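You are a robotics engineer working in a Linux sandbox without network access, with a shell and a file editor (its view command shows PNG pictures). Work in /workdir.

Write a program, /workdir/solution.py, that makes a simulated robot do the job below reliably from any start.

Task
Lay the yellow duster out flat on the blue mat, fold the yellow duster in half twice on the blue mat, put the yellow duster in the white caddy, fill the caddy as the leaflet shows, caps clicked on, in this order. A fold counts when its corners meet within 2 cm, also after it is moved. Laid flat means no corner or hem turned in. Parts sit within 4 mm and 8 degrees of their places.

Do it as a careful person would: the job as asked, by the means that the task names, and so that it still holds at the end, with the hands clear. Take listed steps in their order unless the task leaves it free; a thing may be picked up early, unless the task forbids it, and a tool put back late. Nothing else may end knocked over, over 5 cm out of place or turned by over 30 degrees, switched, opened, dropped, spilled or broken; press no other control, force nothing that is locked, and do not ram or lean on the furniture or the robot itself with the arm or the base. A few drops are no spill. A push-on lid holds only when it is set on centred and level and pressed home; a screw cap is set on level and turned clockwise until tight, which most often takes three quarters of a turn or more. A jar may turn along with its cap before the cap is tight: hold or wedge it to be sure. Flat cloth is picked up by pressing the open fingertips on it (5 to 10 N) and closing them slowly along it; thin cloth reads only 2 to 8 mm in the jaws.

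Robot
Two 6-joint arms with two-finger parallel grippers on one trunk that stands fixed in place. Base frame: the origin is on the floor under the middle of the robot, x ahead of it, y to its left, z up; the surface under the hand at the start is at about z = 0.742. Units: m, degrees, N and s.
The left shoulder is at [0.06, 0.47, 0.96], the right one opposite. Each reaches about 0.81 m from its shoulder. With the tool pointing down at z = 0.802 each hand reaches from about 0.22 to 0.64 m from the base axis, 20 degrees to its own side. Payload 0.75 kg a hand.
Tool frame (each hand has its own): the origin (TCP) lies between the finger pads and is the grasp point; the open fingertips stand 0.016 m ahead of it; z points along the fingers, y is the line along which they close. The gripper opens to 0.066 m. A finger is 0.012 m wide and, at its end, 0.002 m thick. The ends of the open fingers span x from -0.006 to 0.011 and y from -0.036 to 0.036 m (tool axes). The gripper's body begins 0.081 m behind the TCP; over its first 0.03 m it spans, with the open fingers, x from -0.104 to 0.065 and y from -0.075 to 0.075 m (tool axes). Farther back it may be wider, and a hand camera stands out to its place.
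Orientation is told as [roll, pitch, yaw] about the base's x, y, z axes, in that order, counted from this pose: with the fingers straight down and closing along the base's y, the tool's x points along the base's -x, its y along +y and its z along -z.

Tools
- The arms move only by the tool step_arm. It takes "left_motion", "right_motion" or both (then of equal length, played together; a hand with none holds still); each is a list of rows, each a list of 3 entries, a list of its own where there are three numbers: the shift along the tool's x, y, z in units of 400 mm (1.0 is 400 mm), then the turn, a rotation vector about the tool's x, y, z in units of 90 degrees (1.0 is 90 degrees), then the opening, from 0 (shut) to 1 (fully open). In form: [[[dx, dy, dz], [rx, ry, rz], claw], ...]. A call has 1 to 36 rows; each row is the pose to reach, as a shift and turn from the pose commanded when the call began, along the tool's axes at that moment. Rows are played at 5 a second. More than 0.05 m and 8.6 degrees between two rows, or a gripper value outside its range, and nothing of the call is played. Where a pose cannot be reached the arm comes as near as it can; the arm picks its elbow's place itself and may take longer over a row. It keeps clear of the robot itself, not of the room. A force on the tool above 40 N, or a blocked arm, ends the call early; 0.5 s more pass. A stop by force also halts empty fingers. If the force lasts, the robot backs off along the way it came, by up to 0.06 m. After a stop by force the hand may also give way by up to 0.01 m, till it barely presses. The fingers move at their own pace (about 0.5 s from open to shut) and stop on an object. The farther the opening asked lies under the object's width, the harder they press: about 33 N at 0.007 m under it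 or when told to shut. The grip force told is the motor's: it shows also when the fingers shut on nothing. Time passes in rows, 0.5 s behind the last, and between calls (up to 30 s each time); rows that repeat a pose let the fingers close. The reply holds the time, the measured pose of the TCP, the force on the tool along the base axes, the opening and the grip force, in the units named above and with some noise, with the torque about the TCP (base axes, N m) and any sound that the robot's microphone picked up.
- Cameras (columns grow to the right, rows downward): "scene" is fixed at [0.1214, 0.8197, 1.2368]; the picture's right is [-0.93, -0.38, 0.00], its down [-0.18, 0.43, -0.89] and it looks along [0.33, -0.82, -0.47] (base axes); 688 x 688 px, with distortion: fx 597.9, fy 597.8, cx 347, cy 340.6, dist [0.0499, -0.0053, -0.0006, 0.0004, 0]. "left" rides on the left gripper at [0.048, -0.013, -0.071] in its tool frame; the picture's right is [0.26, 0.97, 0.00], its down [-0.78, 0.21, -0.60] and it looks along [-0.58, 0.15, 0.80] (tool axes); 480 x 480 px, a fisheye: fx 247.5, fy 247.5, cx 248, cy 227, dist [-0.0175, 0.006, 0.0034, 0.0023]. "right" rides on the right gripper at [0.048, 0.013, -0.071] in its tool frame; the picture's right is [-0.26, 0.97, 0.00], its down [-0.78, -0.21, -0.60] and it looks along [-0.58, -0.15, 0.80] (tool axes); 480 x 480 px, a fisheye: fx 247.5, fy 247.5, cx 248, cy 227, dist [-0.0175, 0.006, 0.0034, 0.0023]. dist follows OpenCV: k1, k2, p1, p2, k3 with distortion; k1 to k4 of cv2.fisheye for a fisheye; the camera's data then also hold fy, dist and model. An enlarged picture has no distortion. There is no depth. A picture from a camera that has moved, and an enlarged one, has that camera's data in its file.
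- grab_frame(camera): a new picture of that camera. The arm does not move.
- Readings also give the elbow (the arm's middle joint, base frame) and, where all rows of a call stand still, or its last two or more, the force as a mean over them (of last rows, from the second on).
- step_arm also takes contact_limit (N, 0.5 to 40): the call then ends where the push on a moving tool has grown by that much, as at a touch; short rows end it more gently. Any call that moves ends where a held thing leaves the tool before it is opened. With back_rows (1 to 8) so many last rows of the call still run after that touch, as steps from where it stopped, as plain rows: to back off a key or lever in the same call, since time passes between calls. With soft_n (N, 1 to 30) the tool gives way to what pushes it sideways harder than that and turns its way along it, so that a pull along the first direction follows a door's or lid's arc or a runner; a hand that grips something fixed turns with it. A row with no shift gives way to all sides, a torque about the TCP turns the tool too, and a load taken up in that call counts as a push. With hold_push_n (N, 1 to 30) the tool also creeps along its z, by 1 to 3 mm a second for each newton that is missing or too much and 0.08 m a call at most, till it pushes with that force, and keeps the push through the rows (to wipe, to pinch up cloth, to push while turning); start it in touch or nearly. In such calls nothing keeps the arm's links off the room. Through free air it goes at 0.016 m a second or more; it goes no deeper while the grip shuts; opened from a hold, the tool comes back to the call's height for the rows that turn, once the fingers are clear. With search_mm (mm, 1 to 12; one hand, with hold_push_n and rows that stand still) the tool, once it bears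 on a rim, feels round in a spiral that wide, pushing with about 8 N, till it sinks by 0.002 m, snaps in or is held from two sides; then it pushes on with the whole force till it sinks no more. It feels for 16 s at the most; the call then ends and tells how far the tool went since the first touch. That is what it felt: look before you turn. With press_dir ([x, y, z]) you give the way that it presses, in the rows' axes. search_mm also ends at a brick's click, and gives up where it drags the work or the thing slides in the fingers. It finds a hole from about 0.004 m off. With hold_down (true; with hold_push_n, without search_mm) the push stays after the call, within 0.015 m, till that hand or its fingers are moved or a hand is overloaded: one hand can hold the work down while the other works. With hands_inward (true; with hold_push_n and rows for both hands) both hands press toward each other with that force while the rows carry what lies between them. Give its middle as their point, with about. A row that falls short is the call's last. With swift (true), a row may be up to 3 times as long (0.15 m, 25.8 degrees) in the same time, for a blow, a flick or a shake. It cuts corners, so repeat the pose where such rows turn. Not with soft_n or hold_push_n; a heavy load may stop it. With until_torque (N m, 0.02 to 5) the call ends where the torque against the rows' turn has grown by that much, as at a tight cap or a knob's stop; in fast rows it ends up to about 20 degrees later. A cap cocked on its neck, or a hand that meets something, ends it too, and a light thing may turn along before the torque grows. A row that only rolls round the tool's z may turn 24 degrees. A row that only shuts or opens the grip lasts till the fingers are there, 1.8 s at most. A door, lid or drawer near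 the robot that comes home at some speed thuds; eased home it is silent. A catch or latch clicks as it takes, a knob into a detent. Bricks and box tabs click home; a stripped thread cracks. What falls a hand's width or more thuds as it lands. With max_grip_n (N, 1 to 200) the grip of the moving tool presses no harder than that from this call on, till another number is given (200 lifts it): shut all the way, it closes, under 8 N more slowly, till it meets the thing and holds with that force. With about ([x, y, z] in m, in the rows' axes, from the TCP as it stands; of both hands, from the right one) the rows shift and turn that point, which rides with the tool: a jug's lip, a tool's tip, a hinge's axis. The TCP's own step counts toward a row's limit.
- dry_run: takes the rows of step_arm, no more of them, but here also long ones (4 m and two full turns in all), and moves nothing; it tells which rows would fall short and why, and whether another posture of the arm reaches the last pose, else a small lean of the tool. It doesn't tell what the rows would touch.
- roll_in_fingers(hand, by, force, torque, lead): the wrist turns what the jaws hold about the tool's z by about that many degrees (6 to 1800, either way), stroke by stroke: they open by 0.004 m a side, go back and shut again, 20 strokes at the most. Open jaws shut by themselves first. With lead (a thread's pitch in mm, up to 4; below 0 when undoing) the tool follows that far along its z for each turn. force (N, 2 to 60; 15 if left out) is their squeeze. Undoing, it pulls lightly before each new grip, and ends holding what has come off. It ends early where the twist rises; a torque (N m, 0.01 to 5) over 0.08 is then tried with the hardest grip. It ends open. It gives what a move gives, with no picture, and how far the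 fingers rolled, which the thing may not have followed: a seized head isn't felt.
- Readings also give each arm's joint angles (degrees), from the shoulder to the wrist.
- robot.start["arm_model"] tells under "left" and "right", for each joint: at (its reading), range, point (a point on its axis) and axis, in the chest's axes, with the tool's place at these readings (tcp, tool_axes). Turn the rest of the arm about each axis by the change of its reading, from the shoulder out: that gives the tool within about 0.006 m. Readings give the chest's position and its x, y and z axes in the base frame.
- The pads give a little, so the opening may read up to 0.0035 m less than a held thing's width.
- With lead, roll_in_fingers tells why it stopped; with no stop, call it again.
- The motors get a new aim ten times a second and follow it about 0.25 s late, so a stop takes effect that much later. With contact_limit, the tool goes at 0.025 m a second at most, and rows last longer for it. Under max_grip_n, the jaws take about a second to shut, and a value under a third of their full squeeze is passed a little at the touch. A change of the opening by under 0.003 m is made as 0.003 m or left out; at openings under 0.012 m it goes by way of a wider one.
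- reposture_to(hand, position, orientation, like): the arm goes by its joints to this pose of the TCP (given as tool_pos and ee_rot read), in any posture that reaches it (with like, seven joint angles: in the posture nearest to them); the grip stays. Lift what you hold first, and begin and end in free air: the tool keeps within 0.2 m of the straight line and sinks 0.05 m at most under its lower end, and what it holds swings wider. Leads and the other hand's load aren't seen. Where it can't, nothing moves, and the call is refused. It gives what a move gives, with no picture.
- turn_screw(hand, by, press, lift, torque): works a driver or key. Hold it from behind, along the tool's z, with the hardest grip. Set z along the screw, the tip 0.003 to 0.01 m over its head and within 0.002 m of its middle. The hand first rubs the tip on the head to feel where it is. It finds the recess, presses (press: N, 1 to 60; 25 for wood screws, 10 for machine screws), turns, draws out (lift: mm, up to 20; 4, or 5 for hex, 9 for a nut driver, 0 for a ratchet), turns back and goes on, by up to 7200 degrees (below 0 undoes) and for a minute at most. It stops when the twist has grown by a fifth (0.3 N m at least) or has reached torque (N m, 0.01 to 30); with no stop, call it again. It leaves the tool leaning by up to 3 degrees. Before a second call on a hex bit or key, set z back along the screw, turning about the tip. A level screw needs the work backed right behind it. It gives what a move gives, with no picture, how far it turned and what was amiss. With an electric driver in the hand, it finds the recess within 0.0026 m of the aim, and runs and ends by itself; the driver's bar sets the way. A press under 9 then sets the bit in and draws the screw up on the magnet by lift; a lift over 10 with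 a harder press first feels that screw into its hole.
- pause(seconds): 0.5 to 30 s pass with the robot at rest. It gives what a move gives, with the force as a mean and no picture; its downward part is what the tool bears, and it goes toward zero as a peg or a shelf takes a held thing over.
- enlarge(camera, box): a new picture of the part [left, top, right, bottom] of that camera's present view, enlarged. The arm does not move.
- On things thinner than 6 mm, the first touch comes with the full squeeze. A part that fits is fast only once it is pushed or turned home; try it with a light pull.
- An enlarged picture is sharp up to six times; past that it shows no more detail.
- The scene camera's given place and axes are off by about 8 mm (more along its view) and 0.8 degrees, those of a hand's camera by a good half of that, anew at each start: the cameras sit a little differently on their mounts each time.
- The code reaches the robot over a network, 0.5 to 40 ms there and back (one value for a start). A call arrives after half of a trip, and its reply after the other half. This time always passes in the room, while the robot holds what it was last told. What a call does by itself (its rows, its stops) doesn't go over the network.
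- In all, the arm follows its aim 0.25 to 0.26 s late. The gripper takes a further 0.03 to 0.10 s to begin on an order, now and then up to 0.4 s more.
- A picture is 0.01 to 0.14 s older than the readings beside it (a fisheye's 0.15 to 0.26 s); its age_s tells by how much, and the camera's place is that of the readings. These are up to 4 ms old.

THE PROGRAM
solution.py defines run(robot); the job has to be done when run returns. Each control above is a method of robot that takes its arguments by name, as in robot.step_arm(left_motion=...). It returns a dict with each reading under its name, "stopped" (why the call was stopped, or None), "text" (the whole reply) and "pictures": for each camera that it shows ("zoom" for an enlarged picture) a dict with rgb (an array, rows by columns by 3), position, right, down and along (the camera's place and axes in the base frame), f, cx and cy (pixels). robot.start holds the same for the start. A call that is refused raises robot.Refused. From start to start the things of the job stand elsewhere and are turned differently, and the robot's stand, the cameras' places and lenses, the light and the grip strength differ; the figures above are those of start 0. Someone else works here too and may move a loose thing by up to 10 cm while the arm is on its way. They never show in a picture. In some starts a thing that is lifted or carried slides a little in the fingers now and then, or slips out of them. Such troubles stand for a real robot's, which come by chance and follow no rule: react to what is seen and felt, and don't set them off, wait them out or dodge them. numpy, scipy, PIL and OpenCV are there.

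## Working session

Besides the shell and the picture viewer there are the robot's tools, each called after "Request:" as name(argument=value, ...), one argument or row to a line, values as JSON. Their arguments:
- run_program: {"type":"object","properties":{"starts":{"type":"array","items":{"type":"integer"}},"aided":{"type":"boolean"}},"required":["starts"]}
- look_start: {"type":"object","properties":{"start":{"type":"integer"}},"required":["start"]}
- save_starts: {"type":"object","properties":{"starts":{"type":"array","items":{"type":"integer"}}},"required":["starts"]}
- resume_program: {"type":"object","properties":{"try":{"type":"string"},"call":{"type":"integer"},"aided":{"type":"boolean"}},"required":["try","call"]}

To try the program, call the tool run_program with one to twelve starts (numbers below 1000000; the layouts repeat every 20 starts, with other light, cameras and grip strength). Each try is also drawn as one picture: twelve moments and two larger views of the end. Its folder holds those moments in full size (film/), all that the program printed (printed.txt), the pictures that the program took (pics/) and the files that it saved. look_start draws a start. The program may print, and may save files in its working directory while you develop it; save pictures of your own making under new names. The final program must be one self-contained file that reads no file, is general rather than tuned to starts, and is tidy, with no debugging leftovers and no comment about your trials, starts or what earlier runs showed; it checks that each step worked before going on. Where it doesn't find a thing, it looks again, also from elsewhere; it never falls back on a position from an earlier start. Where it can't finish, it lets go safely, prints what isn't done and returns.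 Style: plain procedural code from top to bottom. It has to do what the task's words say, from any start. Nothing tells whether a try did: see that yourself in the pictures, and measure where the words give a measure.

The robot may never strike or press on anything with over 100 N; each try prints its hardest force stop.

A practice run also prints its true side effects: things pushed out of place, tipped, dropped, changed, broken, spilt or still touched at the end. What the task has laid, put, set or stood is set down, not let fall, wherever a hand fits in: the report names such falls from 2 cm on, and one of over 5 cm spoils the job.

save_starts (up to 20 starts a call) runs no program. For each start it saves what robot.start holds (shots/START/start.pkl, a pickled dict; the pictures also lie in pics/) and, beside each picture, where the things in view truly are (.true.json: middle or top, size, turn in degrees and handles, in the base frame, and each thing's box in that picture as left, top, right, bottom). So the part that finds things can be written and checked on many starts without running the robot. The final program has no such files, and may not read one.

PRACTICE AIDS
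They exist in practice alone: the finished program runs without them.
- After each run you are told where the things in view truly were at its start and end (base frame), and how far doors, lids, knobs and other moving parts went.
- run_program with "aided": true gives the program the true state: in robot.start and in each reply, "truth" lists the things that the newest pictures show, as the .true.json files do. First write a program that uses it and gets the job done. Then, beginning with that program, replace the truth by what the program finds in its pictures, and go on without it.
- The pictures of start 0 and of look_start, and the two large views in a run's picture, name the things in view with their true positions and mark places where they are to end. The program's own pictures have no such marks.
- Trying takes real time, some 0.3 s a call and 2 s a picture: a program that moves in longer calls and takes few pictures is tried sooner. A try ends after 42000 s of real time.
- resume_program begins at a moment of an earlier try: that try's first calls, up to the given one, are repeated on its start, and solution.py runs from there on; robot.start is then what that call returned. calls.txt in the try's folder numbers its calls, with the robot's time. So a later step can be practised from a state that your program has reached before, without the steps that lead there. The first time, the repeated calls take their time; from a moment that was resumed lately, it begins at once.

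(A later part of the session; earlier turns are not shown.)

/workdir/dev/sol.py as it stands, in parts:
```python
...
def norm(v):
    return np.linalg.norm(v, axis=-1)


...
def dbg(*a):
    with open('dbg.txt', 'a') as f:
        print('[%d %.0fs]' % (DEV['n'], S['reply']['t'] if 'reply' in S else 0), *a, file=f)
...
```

```bash
cd /workdir && python3 dev/stat17.py '04*' | sed "s/'//g; s/, /,/g"
```

```text
041_4560 A [[-19,-1],[-20,0]] bare [1,13,15] [[(l,42,1.8,[-0,9,-12]),(r,18,11.0,[-3,-4,-10])]] T1 [33,0] T2 [23,4] skew [20,12]
041_4560 A [[5,2],[1,2]] bare [7,16] [[(l,36,2.8,[-4,6,-11]),(r,12,8.7,[-4,-2,-10])]] T1 [-6,-33] T2 [5,4] skew [7,4]
041_4581 A [[1,-1],[1,-3]] bare [7,16] [[(l,12,7.4,[-3,6,-9]),(r,30,3.2,[-7,-1,-9])]] T1 [0,-4] T2 [8,4] skew [-16,6]
041_4581 A [[5,-3],[-1,-5]] bare [7,15] [[(l,18,7.4,[-3,7,-9]),(r,42,2.2,[-1,-7,-9])]] T1 [10,-9] T2 [8,8] skew [-8,2]
041_4602 A [[-23,3],[-17,0]] bare [0,15] [[(l,18,7.8,[-3,4,-7]),(r,42,2.0,[-1,-10,-12])]] T1 [21,0] T2 [31,4] skew [-10,20]
041_4602 A [[3,-5],[-3,2]] bare [3,11,15] [[(l,12,8.2,[-2,4,-7]),(r,30,3.9,[-2,-6,-11])]] T1 [25,-32] T2 [8,11] skew [11,-4]
041_4623 A [[4,-3],[2,-8]] bare [6,26] [[(l,36,2.3,[-4,8,-11]),(r,13,10.3,[-1,-8,-11])]] T1 [33,-10] T2 [35,8] skew [-25,2]
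041_4644 A [[-1,1],[5,0]] bare [7,13,14] [[(l,36,3.9,[-3,7,-10]),(r,13,8.3,[-1,-4,-10])]] T1 [3,-12] T2 [8,2] skew [10,3]
041_4665 A [[-4,0],[0,-3]] bare [6,13,14] [[(l,12,8.8,[-1,7,-8]),(r,30,4.9,[-1,-8,-12])]] T1 [2,-4] T2 [1,-3] skew [-11,11]
041_4665 A [[3,-1],[3,-5]] bare [6,16] [[(l,12,7.8,[-1,7,-8]),(r,27,3.9,[-2,-6,-12])]] T1 [6,-2] T2 [8,-1] skew [-12,10]
041_4686 A [[4,-6],[7,-5]] bare [17] [[(l,36,2.2,[-3,6,-10]),(r,18,9.0,[-1,-8,-10])]] T1 [3,-1] T2 [10,2] skew [-7,11]
041_4686 A [[2,1],[-2,-9]] bare [11,14,15] [[(l,36,0.0,[-3,7,-10]),(r,18,8.8,[-2,-8,-11])],[(l,36,2.2,[-2,9,-13])]] T1 [61,-23] T2 [18,-10] skew [-51,-24]
041_4708 A [[3,-4],[2,-8]] bare [6,14] [[(l,27,2.5,[-1,5,-10]),(r,12,7.6,[-3,-4,-10])]] T1 [2,-6] T2 [24,8] skew [1,4]
041_4708 A [[7,1],[4,0]] bare [13,16] [[(l,27,2.2,[-1,7,-10]),(r,12,9.7,[-4,-5,-10])]] T1 [24,5] T2 [35,11] skew [-9,4]
041_4729 A [[1,3],[3,-3]] bare [13,16] [[(l,36,3.0,[-2,4,-9]),(r,18,1.9,[-5,-2,-9])]] T1 [5,-10] T2 [3,3] skew [6,0]
041_4752 A [[3,-2],[-3,-5]] bare [2,17,17] [[(l,12,8.9,[-4,1,-8]),(r,27,2.3,[-1,-6,-9])]] T1 [20,0] T2 [23,14] skew [-2,0]
041_4752 A [[2,-4],[-3,-11]] bare [6,16,18] [[(l,12,8.7,[-3,3,-8]),(r,27,2.4,[-1,-6,-9])]] T1 [26,15] T2 [-1,-14] skew [-5,13]
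041_4774 A [[1,-5],[-1,-9]] bare [5,20] [[(l,27,2.4,[-1,5,-10]),(r,12,8.1,[-3,-5,-8])]] T1 [8,-3] T2 [13,4] skew [11,9]
041_4797 A [[2,-3],[1,-7]] bare [8,12,14] [[(l,36,4.0,[-2,6,-10]),(r,18,8.2,[-2,-4,-9])]] T1 [5,-8] T2 [11,1] skew [-6,5]
041_4797 A [[7,1],[1,-4]] bare [13,18] [[(l,36,2.3,[-3,6,-10]),(r,18,2.0,[-2,-7,-8])]] T1 [25,4] T2 [5,3] skew [12,15]
042_4800 A [[4,-3],[2,-6]] bare [9] [[(l,30,4.3,[-3,6,-10]),(r,12,8.5,[-4,1,-9])]] T1 [2,-9] T2 [4,2] skew [-2,4]
042_4821 A [[3,-5],[-3,-8]] bare [2,8] [[(l,18,7.7,[-3,4,-9]),(r,36,0.0,[-2,-7,-9])],[(r,36,0.0,[1,-5,-11])]] T1 [14,0] T2 [3,-6] skew [-6,306]
042_4842 A [[4,-5],[2,-6]] bare [10] [[(l,12,9.0,[-3,3,-9]),(r,27,2.4,[0,-6,-10])]] T1 [11,-3] T2 [9,2] skew [-4,-1]
042_4863 A [[4,-2],[0,-7]] bare [4,9,9,12] [[(l,36,2.3,[-5,9,-12]),(r,13,2.1,[-10,-1,-10])]] T1 [7,-3] T2 [20,0] skew [17,3]
042_4926 A [[4,-3],[2,-4]] bare [10] [[(l,36,2.2,[-1,6,-10]),(r,18,8.0,[-4,-3,-11])]] T1 [21,-2] T2 [13,1] skew [-5,3]
042_4968 A [[2,-5],[-3,-7]] bare [4,7] [[(l,27,2.4,[-3,4,-10]),(r,12,9.2,[-4,0,-8])]] T1 [13,3] T2 [8,1] skew [0,1]
042_4989 A [[4,-4],[2,-8]] bare [5,9] [[(l,36,2.4,[-2,7,-9]),(r,18,8.4,[-5,-2,-9])]] T1 [5,2] T2 [6,-11] skew [31,5]
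042_5010 A [[3,0],[5,-3]] bare [7,9,10] [[(l,27,3.8,[0,3,-5]),(r,12,8.4,[-2,-4,-8])]] T1 [9,-4] T2 [9,3] skew [2,8]
042_5031 A [[0,-5],[0,-6]] bare [4,8,10] [[(l,30,2.4,[-3,1,-8]),(r,12,0.0,[-4,-5,-11])],[(r,12,16.7,[-6,-4,-14])]] T1 [38,14] T2 [0,-9] skew [21,10]
043_5073 A [[5,-2],[1,-9]] bare [8] [[(l,36,4.2,[-2,7,-10]),(r,13,7.3,[-4,-1,-10])]] T1 [0,-6] T2 [6,-1] skew [3,7]
043_5094 A [[-1,-5],[-1,-5]] bare [3,8] [[(l,27,3.3,[-3,6,-9]),(r,12,8.9,[-5,2,-9])]] T1 [6,-7] T2 [7,0] skew [-4,3]
043_5115 A [[8,-2],[3,-7]] bare [14] [[(l,30,2.3,[-3,5,-8]),(r,12,7.4,[-7,-2,-10])]] T1 [28,3] T2 [29,1] skew [24,3]
043_5179 A [[4,-4],[1,-5]] bare [6,7] [[(l,30,2.4,[-2,4,-8]),(r,12,8.8,[-4,0,-10])]] T1 [8,3] T2 [14,7] skew [-6,4]
043_5182 A [[2,-5],[0,-8]] bare [4,7] [[(l,12,8.1,[-2,2,-8]),(r,27,2.7,[-2,-5,-11])]] T1 [2,-2] T2 [-9,-28] skew [13,5]
043_5232 A [[2,-3],[3,-4]] bare [6,12] [[(l,12,9.0,[-2,4,-8]),(r,27,3.9,[-2,-5,-9])]] T1 [0,-11] T2 [10,-1] skew [12,9]
043_5241 A [[4,-2],[0,-9]] bare [7,10] [[(l,18,10.1,[-5,3,-9]),(r,36,0.0,[-5,-2,-9])],[(r,36,2.4,[-4,-2,-14])]] T1 [-2,-11] T2 [5,1] skew [31,34]
```

```bash
cd /workdir && cat > dev/stat18.py <<'E'
import sys,glob,re,numpy as np
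rows=[]
for pat in sys.argv[1:]:
  for d in sorted(glob.glob('/workdir/runs/'+pat)):
    order=None; cur={}
    for l in open(d+'/dbg.txt'):
        t=re.match(r'\[(\d+) (\d+)s\] (.*)',l)
        if not t: continue
        r=t[3]
        if r.startswith('ORDER'): order=eval(r[6:]); cur={'id':d.split('/')[-1].replace('start','')}; rows.append(cur)
        m=re.match(r'T (\w+) ([\d.]+) (\[[^\]]*\]) (\[\[.*\]\])',r)
        if m and m[1]=='FOLD2' and order:
            C=np.array(eval(m[4]))[order]
            cur['F']=(round(max(np.linalg.norm(a-b) for a in C for b in C)),round(max(np.linalg.norm((a-b)[:2]) for a in C for b in C)),[(C[i]-C[1])[:2].tolist() for i in(0,2,3)],C[:,2].tolist())
        m=re.match(r'(SIZE[A2ET]) (\w+) (\[\d+, \d+\])',r)
        if m: cur[m[1]]=eval(m[3])
        if r.startswith('read') and 'F' in cur and 'read' not in cur: cur['read']=r[r.index(']')+1:].replace('.0','')
for c in sorted([c for c in rows if 'SIZE2' in c and 'F' in c],key=lambda c:c['SIZE2'][0]):
    print(c['id'],'A',c.get('SIZEA'),c['SIZE2'],c['F'],c.get('read'))
E
python3 dev/stat18.py '04*' | sed "s/'//g; s/, /,/g"
```

```text
042_5010 A [162,322] [162,165] (16,16,[[9,-4],[2,8],[11,11]],[1,3,2,7])  [[-9,-2]] [10]
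043_5073 A [162,319] [163,162] (20,15,[[0,-6],[3,7],[9,6]],[1,2,2,14])  [[-9,1]] [9]
042_4968 A [165,324] [164,164] (16,13,[[13,3],[0,1],[8,2]],[1,1,10,13])  [[-12,-3]] [10]
042_4800 A [163,323] [165,165] (17,15,[[2,-9],[-2,4],[2,6]],[1,1,11,10])  [] [9]
042_4821 A [161,321] [165,304] (307,307,[[14,0],[-6,306],[-3,300]],[3,1,1,3]) None
043_5094 A [165,327] [165,168] (17,14,[[6,-7],[-4,3],[3,3]],[1,3,3,14])  [[-8,-1]] [2,7]
043_5179 A [160,326] [166,164] (17,16,[[8,3],[-6,4],[8,11]],[1,1,1,8])  [[-15,-6]] [14]
042_4842 A [164,321] [167,163] (17,15,[[11,-3],[-4,-1],[5,1]],[1,4,8,9])  [[-8,-3]] [11]
043_5182 A [161,324] [167,160] (30,29,[[2,-2],[13,5],[4,-23]],[1,5,5,8])  [[-4,23],[8,28]] [6]
043_5232 A [163,316] [169,163] (32,29,[[0,-11],[12,9],[22,8]],[1,1,5,15])  [[-23,-7],[-10,0]] [11,21]
042_4926 A [166,324] [172,168] (26,26,[[21,-2],[-5,3],[8,4]],[1,1,2,9])  [[-13,-2]] [15]
042_5031 A [164,324] [177,160] (41,40,[[38,14],[21,10],[21,1]],[2,5,5,10])  [[-21,-3],[16,11]] [2,21]
042_4989 A [164,322] [178,173] (38,37,[[5,2],[31,5],[37,-6]],[4,5,9,11])  [[-32,7]] [7,30]
042_4863 A [163,326] [184,162] (39,37,[[7,-3],[17,3],[37,3]],[1,3,2,14])  [[-40,-2]] [24,37]
043_5241 A [166,325] [185,177] (60,60,[[-2,-11],[31,34],[36,35]],[1,1,1,3])  [[-34,-34]] [6]
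043_5115 A [162,323] [191,163] (53,53,[[28,3],[24,3],[53,4]],[1,1,13,7])  [[-55,-6]] [31,51]
```

```bash
cd /workdir && cat src/k_partsee.py src/d_camera.py
```

```text
# ---------------------------------------------------------------- seeing the parts

GRAIN = 0.00025


def part_table(name):
    """Signed distance to a part's surface, by height along its axis (from -0.04) and distance from the axis."""
    if name not in S["tables"]:
        heights, radii = np.array(SHAPES[name]).T / 1000
        z, r = np.meshgrid(np.arange(-0.04, 0.16, GRAIN), np.arange(0, 0.06, GRAIN), indexing="ij")
        inside = r < np.interp(z, heights, radii, left=-1, right=-1)
        S["tables"][name] = GRAIN * np.where(inside, 0.5 - ndimage.distance_transform_edt(inside), ndimage.distance_transform_edt(~inside) - 0.5)
    return S["tables"][name]


def off_part(name, place, points):
    """Signed distance from points to a part whose place is its foot and its axis."""
    along = (points - place[0]) @ place[1]
    across = norm(points - place[0] - along[..., None] * place[1])
    beyond = np.hypot(np.maximum(0, np.abs(along - 0.06) - 0.1), np.maximum(0, across - 0.06))
    return ndimage.map_coordinates(part_table(name), [(along + 0.04) / GRAIN, across / GRAIN], order=1, mode="nearest") + beyond


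def middle_of(name, place):
    return place[0] + place[1] * PARTS[name][1] / 2


def off_outline(name, place, eye, directions):
    """By how much rays pass a part; below zero where they go through it."""
    depth, reach = directions @ (middle_of(name, place) - eye), PARTS[name][1] / 2 + 0.01
    for count in (25, 9):
        depths = depth[:, None] + np.linspace(-reach, reach, count)
        offs = off_part(name, place, eye + directions[:, None] * depths[..., None])
        depth, reach = depths[np.arange(len(depth)), offs.argmin(1)], 2 * reach / (count - 1)
    return offs.min(1)


def on_label(name, place, eye, directions):
    """Tells which rays pass a part at the height of its label, whose edges are no outline."""
    bands, lean = COLOURS[name][1:], directions @ place[1]
    height = ((eye - place[0]) @ place[1] - lean * (directions @ (eye - place[0]))) / (1.0001 - lean ** 2)
    return (len(bands) > 1) & (bands[0][1] - 6 < 1000 * height) & (1000 * height < bands[-1][0] + 6)


def colour_mask(view, colour):
    if colour not in view:
        h, s, v = hsv(view)
        view[colour] = {"teal": (h > 162) & (h < 194) & (s > 0.38) & (v > 22), "orange": (h > 20) & (h < 39.5) & (s > 0.62) & (v > 35),
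                        "red": ((h < 17) | (h > 340)) & (s > 0.36) & (v > 18), "dark": (v < 62) & (s < 0.36),
                        "plain": ((s < 0.3) & (v > 66)) | ((h > 200) & (h < 245) & (s > 0.25) & (v > 40))}[colour]
    return view[colour]


def outline_rays(view, mask):
    """Rays to the points where a mask borders on the table, the mat or the caddy."""
    contours = [c[:, 0] for c in cv2.findContours(tidy(mask).astype(np.uint8), cv2.RETR_LIST, cv2.CHAIN_APPROX_NONE)[0] if len(c) > 12]
    if not contours:
        return np.zeros((0, 3))
    points = np.vstack(contours)
    gy, gx = np.gradient(cv2.GaussianBlur(mask.astype(np.float32), (0, 0), 2))
    outward = -unit(np.c_[gx[points[:, 1], points[:, 0]], gy[points[:, 1], points[:, 0]]])
    steps = np.arange(-3, 4.1, 0.5)
    lines = points[:, None] + outward[:, None] * steps[:, None]
    profile = sample(view["rgb"].astype(np.float32), lines)
    change = profile[:, -2:].mean(1) - profile[:, :2].mean(1)
    share = np.clip(((profile - profile[:, :2].mean(1, keepdims=True)) * change[:, None]).sum(2) / (norm(change)[:, None] ** 2 + 1e-6), 0, 1)
    keep = sample(colour_mask(view, "plain").astype(np.float32), lines[:, -2:]).min(1) > 0.6
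    return rays(view, (points + outward * (steps[-1] + 0.25 - share.sum(1) * 0.5)[:, None])[keep])


def rings_of(name, place, count=24):
    """Points round a part at each step of its shape."""
    a = unit(np.cross(place[1], [0.3, 0.9, 0.1] if abs(place[1][2]) > 0.5 else UP))
    around = np.outer(np.cos(np.arange(count) * 2 * np.pi / count), a) + np.outer(np.sin(np.arange(count) * 2 * np.pi / count), np.cross(place[1], a))
    return np.array([place[0] + z / 1000 * place[1] + r / 1000 * around for z, r in SHAPES[name]])


def in_well(name, place):
    """Tells whether a part's foot is down in its well."""
    return name in WELLS and "caddy" in S and norm((place[0] - well_floor(name))[:2]) < 0.012 and place[0][2] < RIM_Z - 0.002


def drawn(view, name, place):
    """A picture of a part: 2 where it shows its colour, 1 elsewhere on it, 0 beside it."""
    sunk = 1000 * (RIM_Z - place[0][2]) if in_well(name, place) else 0
    image = np.zeros(view["rgb"].shape[:2], np.uint8)
    rings = np.round(np.clip(project(view, rings_of(name, place)), -2000, 2000)).astype(np.int32)
    heights = np.array(SHAPES[name])[:, 0]
    for i in np.argsort(-np.abs((heights[1:] + heights[:-1]) / 2000 - (view["p"] - place[0]) @ place[1])):
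        coloured = any(max(low, sunk - 3) <= heights[i] and heights[i + 1] <= high for low, high in COLOURS[name][1:])
        cv2.fillConvexPoly(image, cv2.convexHull(rings[i:i + 2].reshape(-1, 2)), 1 + coloured)
    return image


def fit_part(name, views, place, spread, gate=0.008, axes=np.eye(3)):
    """Fit a part's place to its outline. Its middle shifts along and turns about the axes, within about so much each.

    Returns the place, and the share of its coloured skin that is seen where it should be."""
    edges = []
    for view in views:
        mask = colour_mask(view, COLOURS[name][0])
        if name == "blower":
            mask = mask | (colour_mask(view, "dark") & ~grow(finger_mask(view), 4 + int(view["f"] / 60)))
        found = thin_out(outline_rays(view, mask), 1500)
        if in_well(name, place):
            at_rim = view["p"] + found * ((RIM_Z - view["p"][2]) / found[:, 2:])
            found = found[norm(at_rim[:, :2] - well_floor(name)[:2]) > WELLS[name][1] + 0.003]
        if len(found):
            offs = np.abs(off_outline(name, place, view["p"], found))
            rivals = [np.abs(off_outline(other, there, view["p"], found)) for other, there in S["parts"].items()
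                      if other != name and COLOURS[other][0] == COLOURS[name][0]]
            edges.append((view["p"], thin_out(found[offs < np.min(rivals + [np.full(len(offs), gate)], axis=0)], 160)))
    edges = [(eye, found, np.where(on_label(name, place, eye, found), -0.0007, -1)) for eye, found in edges if len(found) > 5]
    spread = np.array(spread, float)

    def placed(x):
        axis = rotvec(axes @ np.radians(x[3:] * spread[3:])) @ place[1]
        return middle_of(name, place) + axes @ (x[:3] * spread[:3]) - axis * PARTS[name][1] / 2, axis

    def errors(x, scale):
        e = np.concatenate([np.maximum(off_outline(name, placed(x), eye, found), least) for eye, found, least in edges])
        return np.r_[np.sign(e) * np.sqrt(np.log1p((e / scale) ** 2)), 2 * x]

    x = np.zeros(6)
    for scale in (gate / 2, 0.0012, 0.0005) if edges else ():
        x = least_squares(errors, x, args=(scale,), max_nfev=8, ftol=1e-3).x
    return placed(x), skin_share(name, views, placed(x))


def skin_share(name, views, place):
    """Of the part's coloured skin that is not hidden, the share that shows its colour."""
    right = wrong = 0.0
    for view in views:
        skin = ~grow(drawn(view, name, place) < 2, 2)
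        for other, there in S["parts"].items():
            if other != name and norm(middle_of(other, there) - view["p"]) < norm(middle_of(name, place) - view["p"]):
                skin &= drawn(view, other, there) == 0
        right += (skin & colour_mask(view, COLOURS[name][0])).sum() / (skin.sum() + 20)
        wrong += (skin & colour_mask(view, "plain")).sum() / (skin.sum() + 20)
    return (right + 0.01) / (right + wrong + 0.02)


def locate_parts(views, names):
    """Search the table for parts, and enter those that are found."""
    plan = PLAN[::2, ::2]
    levels = np.arange(0.006, 0.08, 0.008)
    pixels = [[project(view, np.dstack([plan, np.full(plan.shape[:2], TABLE_Z + z)])) for view in views] for z in levels]
    for name in sorted(names, key=lambda name: -PARTS[name][0] * PARTS[name][1]):
        colour, *bands = COLOURS[name]
        signs = []
        for view in views:
            taken = [drawn(view, other, place) for other, place in S["parts"].items() if other != name]
            free = ~grow(np.any(taken, axis=0), 1) if taken else True
            signs.append(((colour_mask(view, colour) - 0.7 * colour_mask(view, "plain")) * free).astype(np.float32))
        score = np.mean([sample(sign, at) for z, level in zip(levels, pixels) if any(a + 3 < 1000 * z < b - 2 for a, b in bands)
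                         for sign, at in zip(signs, level)], axis=0)
        score = cv2.GaussianBlur(score, (0, 0), 1.5)
        xy = plan[np.unravel_index(score.argmax(), score.shape)]
        place, share = fit_part(name, views, (at_height(xy, ground_at(xy)), UP), (0.005, 0.005, 0, 0, 0, 0))
        dbg('located', name, round(float(score.max()), 2), round(share, 2), off_truth(name, place))  #DBG
        if (score.max() > 0.2 and share > 0.8) or (score.max() > 0.33 and share > 0.55):
            S["parts"][name] = place
        else:
            S["parts"].pop(name, None)


def viewpoint(hand, target, distance, swing=0.0):
    """A pose from which the hand looks at a point from about so far, and from one side if it swings."""
    for tilt in np.arange(20, 56, 5):
        R = facing(bearing(hand, target) + swing * (60 - tilt) / 40, tilt)
        p = target - distance * R[:, 2]
        p = at_height(p, max(p[2], 0.9))
        if reachable(hand, p, R, 0.01):
            return p, R, JAW
    R = facing(bearing(hand, target), 10)
    return pulled_in(hand, at_height(target, max(target[2] + distance, 0.9)), R), R, JAW


def search_parts(names):
    """Look for parts where they were last, and then all over the table. Tells whether all were found."""
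    for spot in [S["last seen"][name] for name in names if name in S["last seen"]][:1] + list(S["mat"][:2] + np.array([[0.11, 0.33], [0.03, 0.05], [-0.08, 0.36], [0.2, 0.36], [0.05, -0.28], [-0.1, -0.05]])):
        hand = "left" if spot[1] > min(S["mat"][1] - 0.08, 0) else "right"
        views, box = [], box_round(spot, 0.19, 0.83)
        for swing in (-55, 55):
            travel({hand: viewpoint(hand, at_height(spot, TABLE_Z), 0.27, swing), OTHER[hand]: rest_pose(OTHER[hand])}, hold=1)
            views.append(look(hand, box))
        locate_parts(views + [look("scene", box)], [name for name in names if name not in S["parts"]])
        if all(name in S["parts"] for name in names):
            return True
    return False


# ---------------------------------------------------------------- seeing the caddy

WELLS = {"bottle": (0.0785, 0.0191), "tube": (0.030, 0.0163), "brush": (-0.015, 0.0123), "blower": (-0.071, 0.0243)}      # across, radius
WELL_ROW = 0.147                         # from the middle of the tray
TRAY_HALF = 0.102
RIM_Z, FLOOR_Z = 0.770, 0.745


def well_floor(name):
    return at_height(caddy_point([WELL_ROW, WELLS[name][0]]), FLOOR_Z)


def rim_points(wells):
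    """Points along the rims of some wells, and the directions across them, in the caddy's plan."""
    ring = direction(np.arange(0, 360, 10)).T
    return np.vstack([[WELL_ROW, WELLS[name][0]] + WELLS[name][1] * ring for name in wells]), np.tile(ring, (len(wells), 1))


def brightness(view):
    """How bright the white things are; not a number on all else."""
    grey = cv2.GaussianBlur(view["rgb"].astype(np.float32), (0, 0), 0.7).min(2) * np.float32(np.mean(S["gain"].get(view["camera"], 1)))
    return np.where(hsv(view)[1] < 0.35, grey, np.float32("nan"))


def fit_caddy(views, caddy, wells, steps):
    """Fit the caddy's place, turn and rim height to the bright rims of its wells. Returns these, and how much the rims stand out.

    Each step is a spacing, and how many times it is tried to each side in place, in turn and in height."""
    points, across = rim_points(wells)
    lines = np.array([points + o * across for o in (-0.002, 0, 0.002)])
    pivot = points.mean(0)
    images = [brightness(view) for view in views]
    best = np.r_[caddy[:2] + turn_z(caddy[2])[:2, :2] @ pivot, caddy[2:], RIM_Z][:4]
    for step, *counts in steps:
        shifts = np.stack(np.meshgrid(*[np.arange(-count, count + 1) for count in counts[:1] + counts]), -1).reshape(-1, 4)
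        tries = best + step * shifts * [1, 1, 1000, 1]
        places = np.array([np.dstack([t[:2] + (lines - pivot) @ turn_z(t[2])[:2, :2].T, np.full(lines.shape[:2], t[3])]) for t in tries])
        scores = np.zeros(len(tries))
        for view, image in zip(views, images):
            seen = sample(image, project(view, places.reshape(3 * len(tries), -1, 3))).reshape(len(tries), 3, -1)
            scores += np.nan_to_num(np.clip(seen[:, 1] - np.fmax(seen[:, 0], seen[:, 2]), -8, 30)).mean(1) / len(views)
        pick = (scores - 0.3 * ((tries[:, 3] - RIM_Z) / 0.002) ** 2).argmax()
        best = tries[pick]
    return np.r_[best[:2] - turn_z(best[2])[:2, :2] @ pivot, best[2:]], scores[pick]


def locate_caddy(views):
    """Search the table for the caddy. Returns its place and turn, or None."""
    ridges = 0
    for view in views:
        flat = sample(np.nan_to_num(brightness(view)), project(view, np.dstack([PLAN, np.full(PLAN.shape[:2], RIM_Z)])))
        ridges = ridges + np.minimum(cv2.morphologyEx(flat, cv2.MORPH_TOPHAT, disc(3)), 25)
    ridges = cv2.GaussianBlur(ridges, (0, 0), 1) - cv2.GaussianBlur(ridges, (0, 0), 5)
    walls = [(TRAY_HALF + 0.002) * side + np.outer(np.linspace(-0.1, 0.1, 30), side[::-1]) for side in direction(np.arange(0, 360, 90)).T]
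    rims, found = np.vstack([rim_points(WELLS)[0]] + walls), []
    for turn in np.arange(-30, 31, 1.0):
        stencil = np.zeros((281, 281), np.float32)
        np.add.at(stencil, tuple(np.round(rims @ turn_z(turn)[:2, :2].T / CELL + 140).astype(int).T), 1)
        score = cv2.filter2D(ridges, -1, stencil, borderType=cv2.BORDER_CONSTANT)
        found.append((score.max(), *PLAN[np.unravel_index(score.argmax(), score.shape)], turn))
    dbg('caddy', (max(found)[1:] - np.r_[S['mat'] + [-.047, -.335, 0]]).round(4), round(max(found)[0] / np.median([f[0] for f in found]), 2))  #DBG
    return np.array(max(found)[1:]) if max(found)[0] > 2.5 * np.median([guess[0] for guess in found]) else None


def shift_caddy(caddy):
    """Enter a new place of the caddy. What stands in it goes along."""
    for name in S["stowed"]:
        foot, axis = S["parts"][name]
        S["parts"][name] = at_height(caddy, 0) + turn_z(caddy[2] - S["caddy"][2]) @ (foot - at_height(S["caddy"], 0)), axis
    S["caddy"] = caddy[:3]


def find_caddy():
    """Look for the caddy to the right of the mat."""
    spot = S["caddy"][:2] if "caddy" in S else S["mat"][:2] - [0, MAT_HALF[1] + 0.12]
    for shift in ([0, 0], [0.1, 0], [0, -0.1], [-0.05, 0.15]):
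        views = []
        for swing in (-25, 25):
            travel({"right": viewpoint("right", at_height(spot + shift, RIM_Z), 0.27, swing), "left": rest_pose("left")}, hold=1)
            views.append(look("right", box_round(spot + shift, 0.22, RIM_Z)))
        caddy = locate_caddy(views)
        if caddy is not None:
            return shift_caddy(caddy)
    raise GiveUp("the caddy was not found")
# ---------------------------------------------------------------- cameras


def camera_axes(picture):
    u, _, v = np.linalg.svd(np.array([picture["right"], picture["down"], picture["along"]]).T)
    return u @ v


def place_view(view):
    """Give a view the true place and axes of its camera."""
    name = view["camera"]
    if name == "scene":
        view["p"] = view["position"] + S["scene_fix"][:3]
        view["R"] = rotvec(S["scene_fix"][3:]) @ camera_axes(view)
    else:
        view["tool"] = forward(name, view["q"] + S["offset"][name])[:2]
        p, R = mount_pose(name, S["mount"][name])
        view["p"], view["R"] = view["tool"][0] + view["tool"][1] @ p, view["tool"][1] @ R
    return view


def mount_pose(hand, fix):
    p, R = S["mount_read"][hand]
    return p + fix[:3], rotvec(fix[3:]) @ R


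def look(camera, around=None):
    """A new picture with its camera's true pose; with points given, the part that shows them, enlarged."""
    side = size = S["lens"][camera]["rgb"].shape[0]
    if around is not None:
        pixels = np.clip(project(place_view(dict(S["lens"][camera], camera=camera, q=S["joints"].get(camera))), around), 0, size)
        side = np.clip(np.ptp(pixels, axis=0).max(), size / 6, size)
    if side < 0.75 * size:
        corner = np.clip((pixels.min(0) + pixels.max(0) - side) / 2, 0, size - side)
        picture = S["robot"].enlarge(camera=camera, box=[int(b) for b in np.r_[corner, corner + side]])["pictures"]["zoom"]
    else:
        picture = S["robot"].grab_frame(camera=camera)["pictures"][camera]
    view = dict(picture, camera=camera, hands=[(*pose(hand), width(hand)) for hand in HANDS])
    if camera != "scene":
        p, R = S["mount_read"][camera]
        tool_axes = camera_axes(view) @ R.T
        view["q"] = inverse(camera, view["position"] - tool_axes @ p, tool_axes, S["joints"][camera])
    return place_view(view)


def camera_rays(view, pixels):
    """Unit rays in the camera's own axes."""
    d = (np.asarray(pixels, float).reshape(-1, 2) - [view["cx"], view["cy"]]) / [view["f"], view.get("fy", view["f"])]
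    if view.get("model") == "fisheye":
        k, r = view["dist"], np.maximum(norm(d), 1e-9)
        t = r
        for _ in range(8):
            t = r / (1 + t ** 2 * (k[0] + t ** 2 * (k[1] + t ** 2 * (k[2] + t ** 2 * k[3]))))
        return np.c_[d * (np.sin(t) / r)[:, None], np.cos(t)]
    if "dist" in view and len(d):
        d = cv2.undistortPoints(d[:, None], np.eye(3), np.asarray(view["dist"], float))[:, 0]
    return unit(np.c_[d, np.ones(len(d))])


def camera_pixels(view, X):
    """Pixels of points given in the camera's own axes."""
    if view.get("model") == "fisheye":
        k, r = view["dist"], np.maximum(np.hypot(X[..., 0], X[..., 1]), 1e-9)
        t = np.minimum(np.arctan2(r, X[..., 2]), 1.5)
        s = t * (1 + t ** 2 * (k[0] + t ** 2 * (k[1] + t ** 2 * (k[2] + t ** 2 * k[3])))) / r
        x, y = X[..., 0] * s, X[..., 1] * s
    else:
        depth = np.maximum(X[..., 2], 1e-3)
        x, y = np.clip(X[..., 0] / depth, -2, 2), np.clip(X[..., 1] / depth, -2, 2)
        if "dist" in view:
            k, r2 = view["dist"], x * x + y * y
            s = 1 + r2 * (k[0] + r2 * (k[1] + r2 * k[4]))
            x, y = x * s + 2 * k[2] * x * y + k[3] * (r2 + 2 * x * x), y * s + k[2] * (r2 + 2 * y * y) + 2 * k[3] * x * y
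    return np.stack([x * view["f"] + view["cx"], y * view.get("fy", view["f"]) + view["cy"]], -1)


def project(view, points):
    return camera_pixels(view, (np.asarray(points, float) - view["p"]) @ view["R"])


def rays(view, pixels):
    return camera_rays(view, pixels) @ view["R"].T


def on_plane(view, pixels, z):
    d = rays(view, pixels)
    return view["p"] + d * ((z - view["p"][2]) / np.minimum(d[:, 2], -1e-3))[:, None]


def sample(image, pixels, outside=0):
    """Values of an image at an (n, m, 2) array of pixels."""
    pixels = pixels.astype(np.float32)
    return cv2.remap(image, pixels[..., 0], pixels[..., 1], cv2.INTER_LINEAR, borderValue=(outside,) * 3)


def hsv(view):
    """Hue in degrees, saturation from 0 to 1 and value, with the table white-balanced to grey 160."""
    if "hsv" not in view:
        rgb = cv2.GaussianBlur(view["rgb"].astype(np.float32), (0, 0), 0.8) * np.float32(S["gain"].get(view["camera"], 1))
        view["hsv"] = cv2.split(cv2.cvtColor(rgb, cv2.COLOR_RGB2HSV))
    return view["hsv"]


def finger_mask(view):
    """Where a picture shows fingers."""
    mask = np.zeros(view["rgb"].shape[:2], np.uint8)
    for tool in view["hands"]:
        for finger in np.split(finger_points(*tool), 2):
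            if (((finger - view["p"]) @ view["R"])[:, 2] > 0.01).all():
                cv2.fillConvexPoly(mask, cv2.convexHull(np.clip(project(view, finger), -2000, 2000).astype(np.int32)), 1)
    return mask > 0


def disc(radius):
    return cv2.getStructuringElement(cv2.MORPH_ELLIPSE, (2 * radius + 1, 2 * radius + 1))


def tidy(mask, radius=1):
    return cv2.morphologyEx(mask.astype(np.uint8), cv2.MORPH_OPEN, disc(radius)) > 0


def grow(mask, radius):
    return cv2.dilate(mask.astype(np.uint8), disc(radius)) > 0


def mat_mask(view):
    h, s, v = hsv(view)
    return tidy((h > 196) & (h < 244) & (s > 0.27) & (v > 45))


def balance_white(views):
    """Take each camera's colour cast from the grey table round the mat."""
    greys = {}
    for view in views:
        mat, (h, s, v) = mat_mask(view), hsv(view)
        if mat.sum() > 1000:
            ring = grow(mat, 8) & ~grow(mat, 3) & (s < 0.25) & (v > np.median(v[mat]))
            greys.setdefault(view["camera"], []).append(view["rgb"][ring])
    for camera, pixels in greys.items():
        if len(np.vstack(pixels)) > 200:
            S["gain"][camera] = 160 / np.median(np.vstack(pixels), axis=0)
    for view in views:
        del view["hsv"]
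```

```bash
cd /workdir && cat src/e_calib.py; sed -n 1,200p src/b_kin.py; grep -l clear_mat dev/*.py
```

```text
# ---------------------------------------------------------------- calibration on the mat's edges and the fingers

FINGER_EDGES = np.array([[[7.53, 2.14, 16.08], [11.29, 23.25, -14.0]],      # outline of a finger, from its pad (mm)
                         [[7.53, 1.21, 16.08], [-3.01, 1.21, 16.08]],
                         [[-3.01, 1.21, 16.08], [-17.84, 5.47, -24.0]]]) / 1000

# Offset from the mat's middle (outward to the hand's own side), height, heading off the arm's line, tilt, twist.
CALIBRATION_POSES = [(-0.13, 0.14, 1.05, 0, 5, 0), (-0.05, 0.16, 0.98, -15, 15, -50), (-0.06, 0.13, 0.91, 15, 25, -10),
                     (-0.14, 0.13, 0.92, 0, 0, 45), (-0.12, 0.20, 1.02, -20, 20, 85), (-0.16, 0.15, 1.06, 20, -12, 20),
                     (-0.10, 0.13, 0.95, 10, 35, 30)]


def mat_border(view):
    """Sub-pixel points of the mat's outline: those against the table, and those against something dark."""
    mask = mat_mask(view)
    outlines = [c[:, 0] for c in cv2.findContours(mask.astype(np.uint8), cv2.RETR_EXTERNAL, cv2.CHAIN_APPROX_NONE)[0] if cv2.contourArea(c) > 600]
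    if not outlines:
        return np.zeros((0, 2)), np.zeros((0, 2))
    points = np.vstack(outlines)[::2]
    gy, gx = np.gradient(cv2.GaussianBlur(mask.astype(np.float32), (0, 0), 2.5))
    outward = -unit(np.c_[gx[points[:, 1], points[:, 0]], gy[points[:, 1], points[:, 0]]])
    steps = np.arange(-4, 4.6, 0.5)
    profile = sample(view["rgb"].astype(np.float32), points[:, None] + outward[:, None] * steps[:, None])
    inner, outer = profile[:, :2].mean(1), profile[:, -2:].mean(1)
    found = []
    for channel, keep in ((0, (outer[:, 0] > inner[:, 0] + 35) & (np.ptp(outer, axis=1) < 0.25 * outer.max(1))),
                          (2, outer[:, 2] < 0.6 * inner[:, 2])):
        share = np.clip((profile[keep, :, channel] - inner[keep, channel, None]) / (outer - inner)[keep, channel, None], 0, 1)
        found.append(points[keep] + outward[keep] * (steps[-1] + 0.25 - share.sum(1) * 0.5)[:, None])
    return found


def mat_corners(mat, inset=0.0):
    signs = np.array([[-1, -1], [1, -1], [1, 1], [-1, 1]])
    return np.c_[mat[:2] + (signs * (MAT_HALF - inset)) @ turn_z(mat[2])[:2, :2].T, np.full(4, MAT_Z)]


def off_segments(directions, starts, ends):
    """Signed angle from each ray to the nearest of some segments, all as seen from the origin."""
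    a, b = unit(starts), unit(ends)
    n = unit(np.cross(a, b))
    across = directions @ n.T
    beyond = np.maximum(0, np.maximum(-directions @ np.cross(n, a).T, directions @ np.cross(n, b).T))
    gap = np.hypot(across, beyond)
    pick = np.arange(len(gap)), gap.argmin(1)
    return gap[pick] * np.sign(across[pick])


def off_mat(view, mat):
    corners = mat_corners(mat) - view["p"]
    return off_segments(view["border"] @ view["R"].T, corners, np.roll(corners, -1, 0)) * 250


def finger_edges(opening):
    edges = FINGER_EDGES + [0, opening / 2, 0]
    return np.concatenate([edges, edges * [1, -1, 1]])


def off_fingers(hand, directions):
    p, R = mount_pose(hand, S["mount"][hand])
    edges = finger_edges(JAW) - p
    return off_segments(directions @ R.T, edges[:, 0], edges[:, 1]) * 250


def thin_out(points, most):
    return points[::int(np.ceil(max(len(points), 1) / most))]


def find_mat(views):
    """The mat's middle and turn, roughly, from cameras that are not calibrated yet."""
    blue = np.vstack([on_plane(v, thin_out(np.argwhere(mat_mask(v))[:, ::-1], 3000), MAT_Z) for v in views])
    blue = blue[(blue[:, 0] > 0.15) & (blue[:, 0] < 0.95) & (np.abs(blue[:, 1]) < 0.5)]
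    if len(blue) < 300:
        return None
    return np.r_[np.percentile(blue[:, :2], [2, 98], axis=0).mean(0), 0.0]


def fit_calibration(views):
    """Fit joint offsets, camera mounts and the mat's place. Returns the share of the mat's edge points that fit."""
    fingers = {hand: [np.zeros((0, 3))] for hand in HANDS}
    for view in views:
        table_side, dark_side = mat_border(view)
        view["border"] = camera_rays(view, thin_out(table_side, 90))
        if view["camera"] in HANDS:
            seen = camera_rays(view, dark_side)
            p, R = S["mount_read"][view["camera"]]
            tips = unit(np.array([[0.003, JAW / 2, 0.016], [0.003, -JAW / 2, 0.016]]) - p) @ R
            fingers[view["camera"]].append(seen[(seen @ tips.T).max(1) > np.cos(0.27)])
    fingers = {hand: thin_out(np.vstack(f), 150) for hand, f in fingers.items()}
    arm_spread = [0.02] * 6 + [0.005] * 3 + [0.006] * 3
    spread = np.array(arm_spread * 2 + [0.007] * 3 + [0.01] * 3 + [0.05, 0.05, 1.0])
    guess = np.r_[np.zeros(30), S["mat"]]

    def apply(x):
        x = guess + x * spread
        for i, hand in enumerate(HANDS):
            S["offset"][hand], S["mount"][hand] = x[12 * i:12 * i + 6], x[12 * i + 6:12 * i + 12]
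        S["scene_fix"], S["mat"] = x[24:30], x[30:]
        return np.concatenate([off_mat(place_view(v), S["mat"]) for v in views])

    def errors(x, scale, finger_weight):
        e = np.concatenate([apply(x)] + [finger_weight * off_fingers(h, fingers[h]) for h in HANDS])
        return np.r_[np.sign(e) * scale * np.sqrt(np.log1p((e / scale) ** 2)), x * max(1.5, scale)]

    x = np.zeros(33)
    for scale, finger_weight in ((12, 0), (3, 0.3), (1.5, 0.7), (1, 1)):
        x = least_squares(errors, x, args=(scale, finger_weight), max_nfev=8, ftol=1e-4).x
    return np.mean(np.abs(apply(x)) < 1.5)


def rest_pose(hand):
    p = np.array([0.33, 0.40 * SIDE[hand], 1.05])
    return p, facing(bearing(hand, p)), JAW


def calibrate():
    """Learn how the arms and the cameras differ from what they report, and where the mat lies. Returns the pictures."""
    lifted = {h: [(at_height(pose(h)[0], max(pose(h)[0][2], 1.0)), None, JAW)] for h in HANDS}
    middle = np.array([0.5, 0.0, 0.0])
    for hand in HANDS:
        find_track(hand)
    views = []
    for attempt in range(3):
        for i, (dx, dy, z, swing, tilt, twist) in enumerate(CALIBRATION_POSES):
            goals = {}
            for hand in HANDS:
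                p = np.array([middle[0] + dx - 0.02 * attempt, middle[1] + SIDE[hand] * dy, z])
                R = facing(bearing(hand, p) + SIDE[hand] * swing, tilt, SIDE[hand] * twist)
                while not reachable(hand, p, R, 0.02):
                    p = p - 0.01 * at_height(direction(bearing(hand, p)), 0)
                goals[hand] = lifted.pop(hand, []) + [(p, R, JAW)]
            move(goals, hold=1)
            views += [look(hand) for hand in HANDS]
            if i == 0:
                views.append(look("scene"))
                found = find_mat(views)
                middle = middle if found is None else found
        S["mat"] = find_mat(views)
        if S["mat"] is not None and fit_calibration(views) > 0.75:
            for hand in HANDS:
                p, R, opening = S["aim"][hand]
                S["aim"][hand] = (*forward(hand, inverse(hand, p, R) + S["offset"][hand])[:2], opening)
            balance_white(views)
            return views
    raise GiveUp("the blue mat was not found")


# ---------------------------------------------------------------- geometry and kinematics

DOWN = np.diag([-1.0, 1.0, -1.0])
FLANGE = np.array([[0.0, 0.0, 1.0], [0.0, 1.0, 0.0], [-1.0, 0.0, 0.0]])
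SOFTNESS = np.radians([0, 0.15, 0.165, 0, 0.5, 0])      # how far the joints that bear weight give to a newton metre
ARM_SPAN = 0.592                         # farthest shoulder-to-wrist distance that is used


def rotvec(v):
    return cv2.Rodrigues(np.asarray(v, float))[0]


def rotlog(R):
    return Rotation.from_matrix(R).as_rotvec()


def turn_z(deg):
    return rotvec([0, 0, np.radians(deg)])


def unit(v):
    v = np.asarray(v, float)
    return v / (np.linalg.norm(v, axis=-1, keepdims=True) + 1e-12)


def norm(v):
    return np.linalg.norm(v, axis=-1)


def wrap(deg, period=360):
    return (deg + period / 2) % period - period / 2


def angle_of(v):
    return np.degrees(np.arctan2(v[1], v[0]))


def direction(deg):
    return np.array([np.cos(np.radians(deg)), np.sin(np.radians(deg))])


def at_height(xy, z):
    return np.array([xy[0], xy[1], z])


def facing(heading, tilt=0.0, twist=0.0):
    """Tool axes with the fingers leaning by tilt toward heading; without twist they close level, across it."""
    return turn_z(heading) @ rotvec([0, -np.radians(tilt), 0]) @ turn_z(twist) @ DOWN


def bearing(hand, p):
    return angle_of(np.asarray(p)[:2] - S["shoulder"][hand][:2])


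def forward(hand, q):
    """TCP, tool axes and the joints' axes and points for six joint angles (radians)."""
    s = -SIDE[hand]
    shoulder = S["shoulder"][hand]
    R1 = rotvec([0, 0, s * q[0]])
    R2 = R1 @ rotvec([0, q[1], 0])
    R3 = R2 @ rotvec([0, q[2] - np.pi / 2, 0])
    R5 = R3 @ rotvec([s * q[3], 0, 0]) @ rotvec([0, q[4], 0])
    elbow = shoulder + R2 @ [0.06, 0, 0.3]
    wrist = elbow + 0.3 * R3[:, 0]
    R = R5 @ rotvec([s * q[5], 0, 0]) @ FLANGE
    return wrist + 0.2 * R[:, 2], R, (R1[:, 1], R5[:, 1], elbow, wrist)


def inverse(hand, p, R, near=None):
    """Joint angles (radians) for a tool pose, in the wrist posture nearest to near."""
    s = -SIDE[hand]
    w = p - 0.2 * R[:, 2] - S["shoulder"][hand]
    yaw, out, d = np.arctan2(w[1], w[0]), np.hypot(w[0], w[1]), norm(w)
    upper, lower, crank = np.hypot(0.06, 0.3), 0.3, np.arctan2(0.06, 0.3)
    at_shoulder = np.arccos(np.clip((upper ** 2 + d ** 2 - lower ** 2) / (2 * upper * d), -1, 1))
    at_elbow = np.arccos(np.clip((upper ** 2 + lower ** 2 - d ** 2) / (2 * upper * lower), -1, 1))
    q2, q3 = np.arctan2(out, w[2]) - at_shoulder - crank, np.pi - at_elbow + crank
    M = (rotvec([0, 0, yaw]) @ rotvec([0, q2 + q3 - np.pi / 2, 0])).T @ R @ FLANGE.T
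    roll, pitch = np.arctan2(M[1, 0], -M[2, 0]), np.arccos(np.clip(M[0, 0], -1, 1))
    twist = np.arctan2(M[0, 1], M[0, 2])
    both = wrap(np.array([[s * yaw, q2, q3, s * roll, pitch, s * twist],
                          [s * yaw, q2, q3, s * roll + np.pi, -pitch, s * twist + np.pi]]), 2 * np.pi)
    return both[np.argmin(np.abs(both[:, 3] - (0 if near is None else near[3])))]


def reachable(hand, p, R, margin=0.0):
    d = norm(p - 0.2 * R[:, 2] - S["shoulder"][hand])
    q = np.degrees(inverse(hand, p, R))
    return (0.16 < d < ARM_SPAN - margin and q[1] - np.degrees(S["offset"][hand][1]) < 69 - 200 * margin
            and 8 < q[4] < 120 and abs(q[5]) < 165 and abs(q[3]) < 80)


def least_tilt(hand, points, heading, most=45, margin=0.012, least=0):
    """The smallest lean toward heading with which the hand reaches all the points, or None."""
    for tilt in np.arange(least, most + 0.1, 2.5):
        if all(reachable(hand, p, facing(heading, tilt), margin) for p in points):
            return tilt
    return None


def pressed(hand, goal, force):
    """The pose to aim at so that the soft arm bears straight down on goal with a force."""
    q = inverse(hand, *goal[:2])
    p, _, (hinge, wrist_hinge, elbow, wrist) = forward(hand, q)
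    for joint, axis, point in ((1, hinge, S["shoulder"][hand]), (2, hinge, elbow), (4, wrist_hinge, wrist)):
        q[joint] -= force * SOFTNESS[joint] * np.cross(axis, p - point)[2]
    return (*forward(hand, q)[:2], goal[2])


def sag(hand, q):
    """How far gravity pulls each joint off its command (radians)."""
    p, R, (hinge, wrist_hinge, elbow, wrist) = forward(hand, q)
    shoulder = S["shoulder"][hand]
    loads = [(7.8, (shoulder + elbow) / 2), (6.9, (elbow + wrist) / 2), (8.8, wrist + 0.07 * R[:, 2] - 0.01 * R[:, 0])]

    def torque(axis, point, first):
        return sum(w * (axis[1] * (c - point)[0] - axis[0] * (c - point)[1]) for w, c in loads[first:])

    return SOFTNESS * [0, torque(hinge, shoulder, 0), torque(hinge, elbow, 1), 0, torque(wrist_hinge, wrist, 2), 0]


def hand_balls(p, R, opening):
    """Balls (x, y, z, radius) that fill out a hand."""
    half = opening / 2
    local = np.array([[0.002, half + 0.003, 0.008, 0.009], [0.002, half + 0.009, -0.012, 0.014], [0.0, half + 0.016, -0.036, 0.021],
                      [0.0, half + 0.018, -0.064, 0.024], [0.0, 0.05, -0.10, 0.032]])
    local = np.vstack([local, local * [1, -1, 1, 1],
                       [[0.05, 0, -0.082, 0.026], [0, 0, -0.105, 0.04], [0, 0, -0.15, 0.04], [0, 0, -0.2, 0.04],
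                        [-0.05, 0, -0.135, 0.025], [-0.088, 0, -0.122, 0.036]]])
    return np.c_[p + local[:, :3] @ R.T, local[:, 3]]


def finger_points(p, R, opening):
    """Points along the edges of the slim ends of the two fingers."""
    tip = np.array([[0.008, 0, 0.016], [0.008, 0.003, 0.016], [-0.004, 0, 0.016], [-0.004, 0.003, 0.016]])
    knee = np.array([[0.012, 0, -0.014], [0.012, 0.023, -0.014], [-0.015, 0, -0.014], [-0.015, 0.012, -0.014]])
    finger = np.linspace(tip, knee, 6).reshape(-1, 3) + [0, opening / 2, 0]
    return p + np.vstack([finger, finger * [1, -1, 1]]) @ R.T


def fine_balls(p, R, opening):
    """Like hand_balls, with the ends of the fingers traced closely."""
    points, balls = finger_points(p, R, opening), hand_balls(p, R, opening)
    return np.vstack([np.c_[points, np.zeros(len(points))], balls[balls[:, 3] > 0.02]])


def arm_balls(hand, p, R, opening):
    elbow, wrist = forward(hand, inverse(hand, p, R))[2][2:]
    return np.vstack([hand_balls(p, R, opening), np.c_[np.linspace(elbow, wrist, 7), np.full(7, 0.04)]])


def gap(balls, others):
    """The least distance between two sets of balls."""
    if not len(others):
        return 1.0
    return (norm(balls[:, None, :3] - others[None, :, :3]) - balls[:, None, 3] - others[None, :, 3]).min()


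def arms_gap(left, right):
    return gap(arm_balls("left", *left), arm_balls("right", *right))


dev/e11.py
dev/sol.py
```

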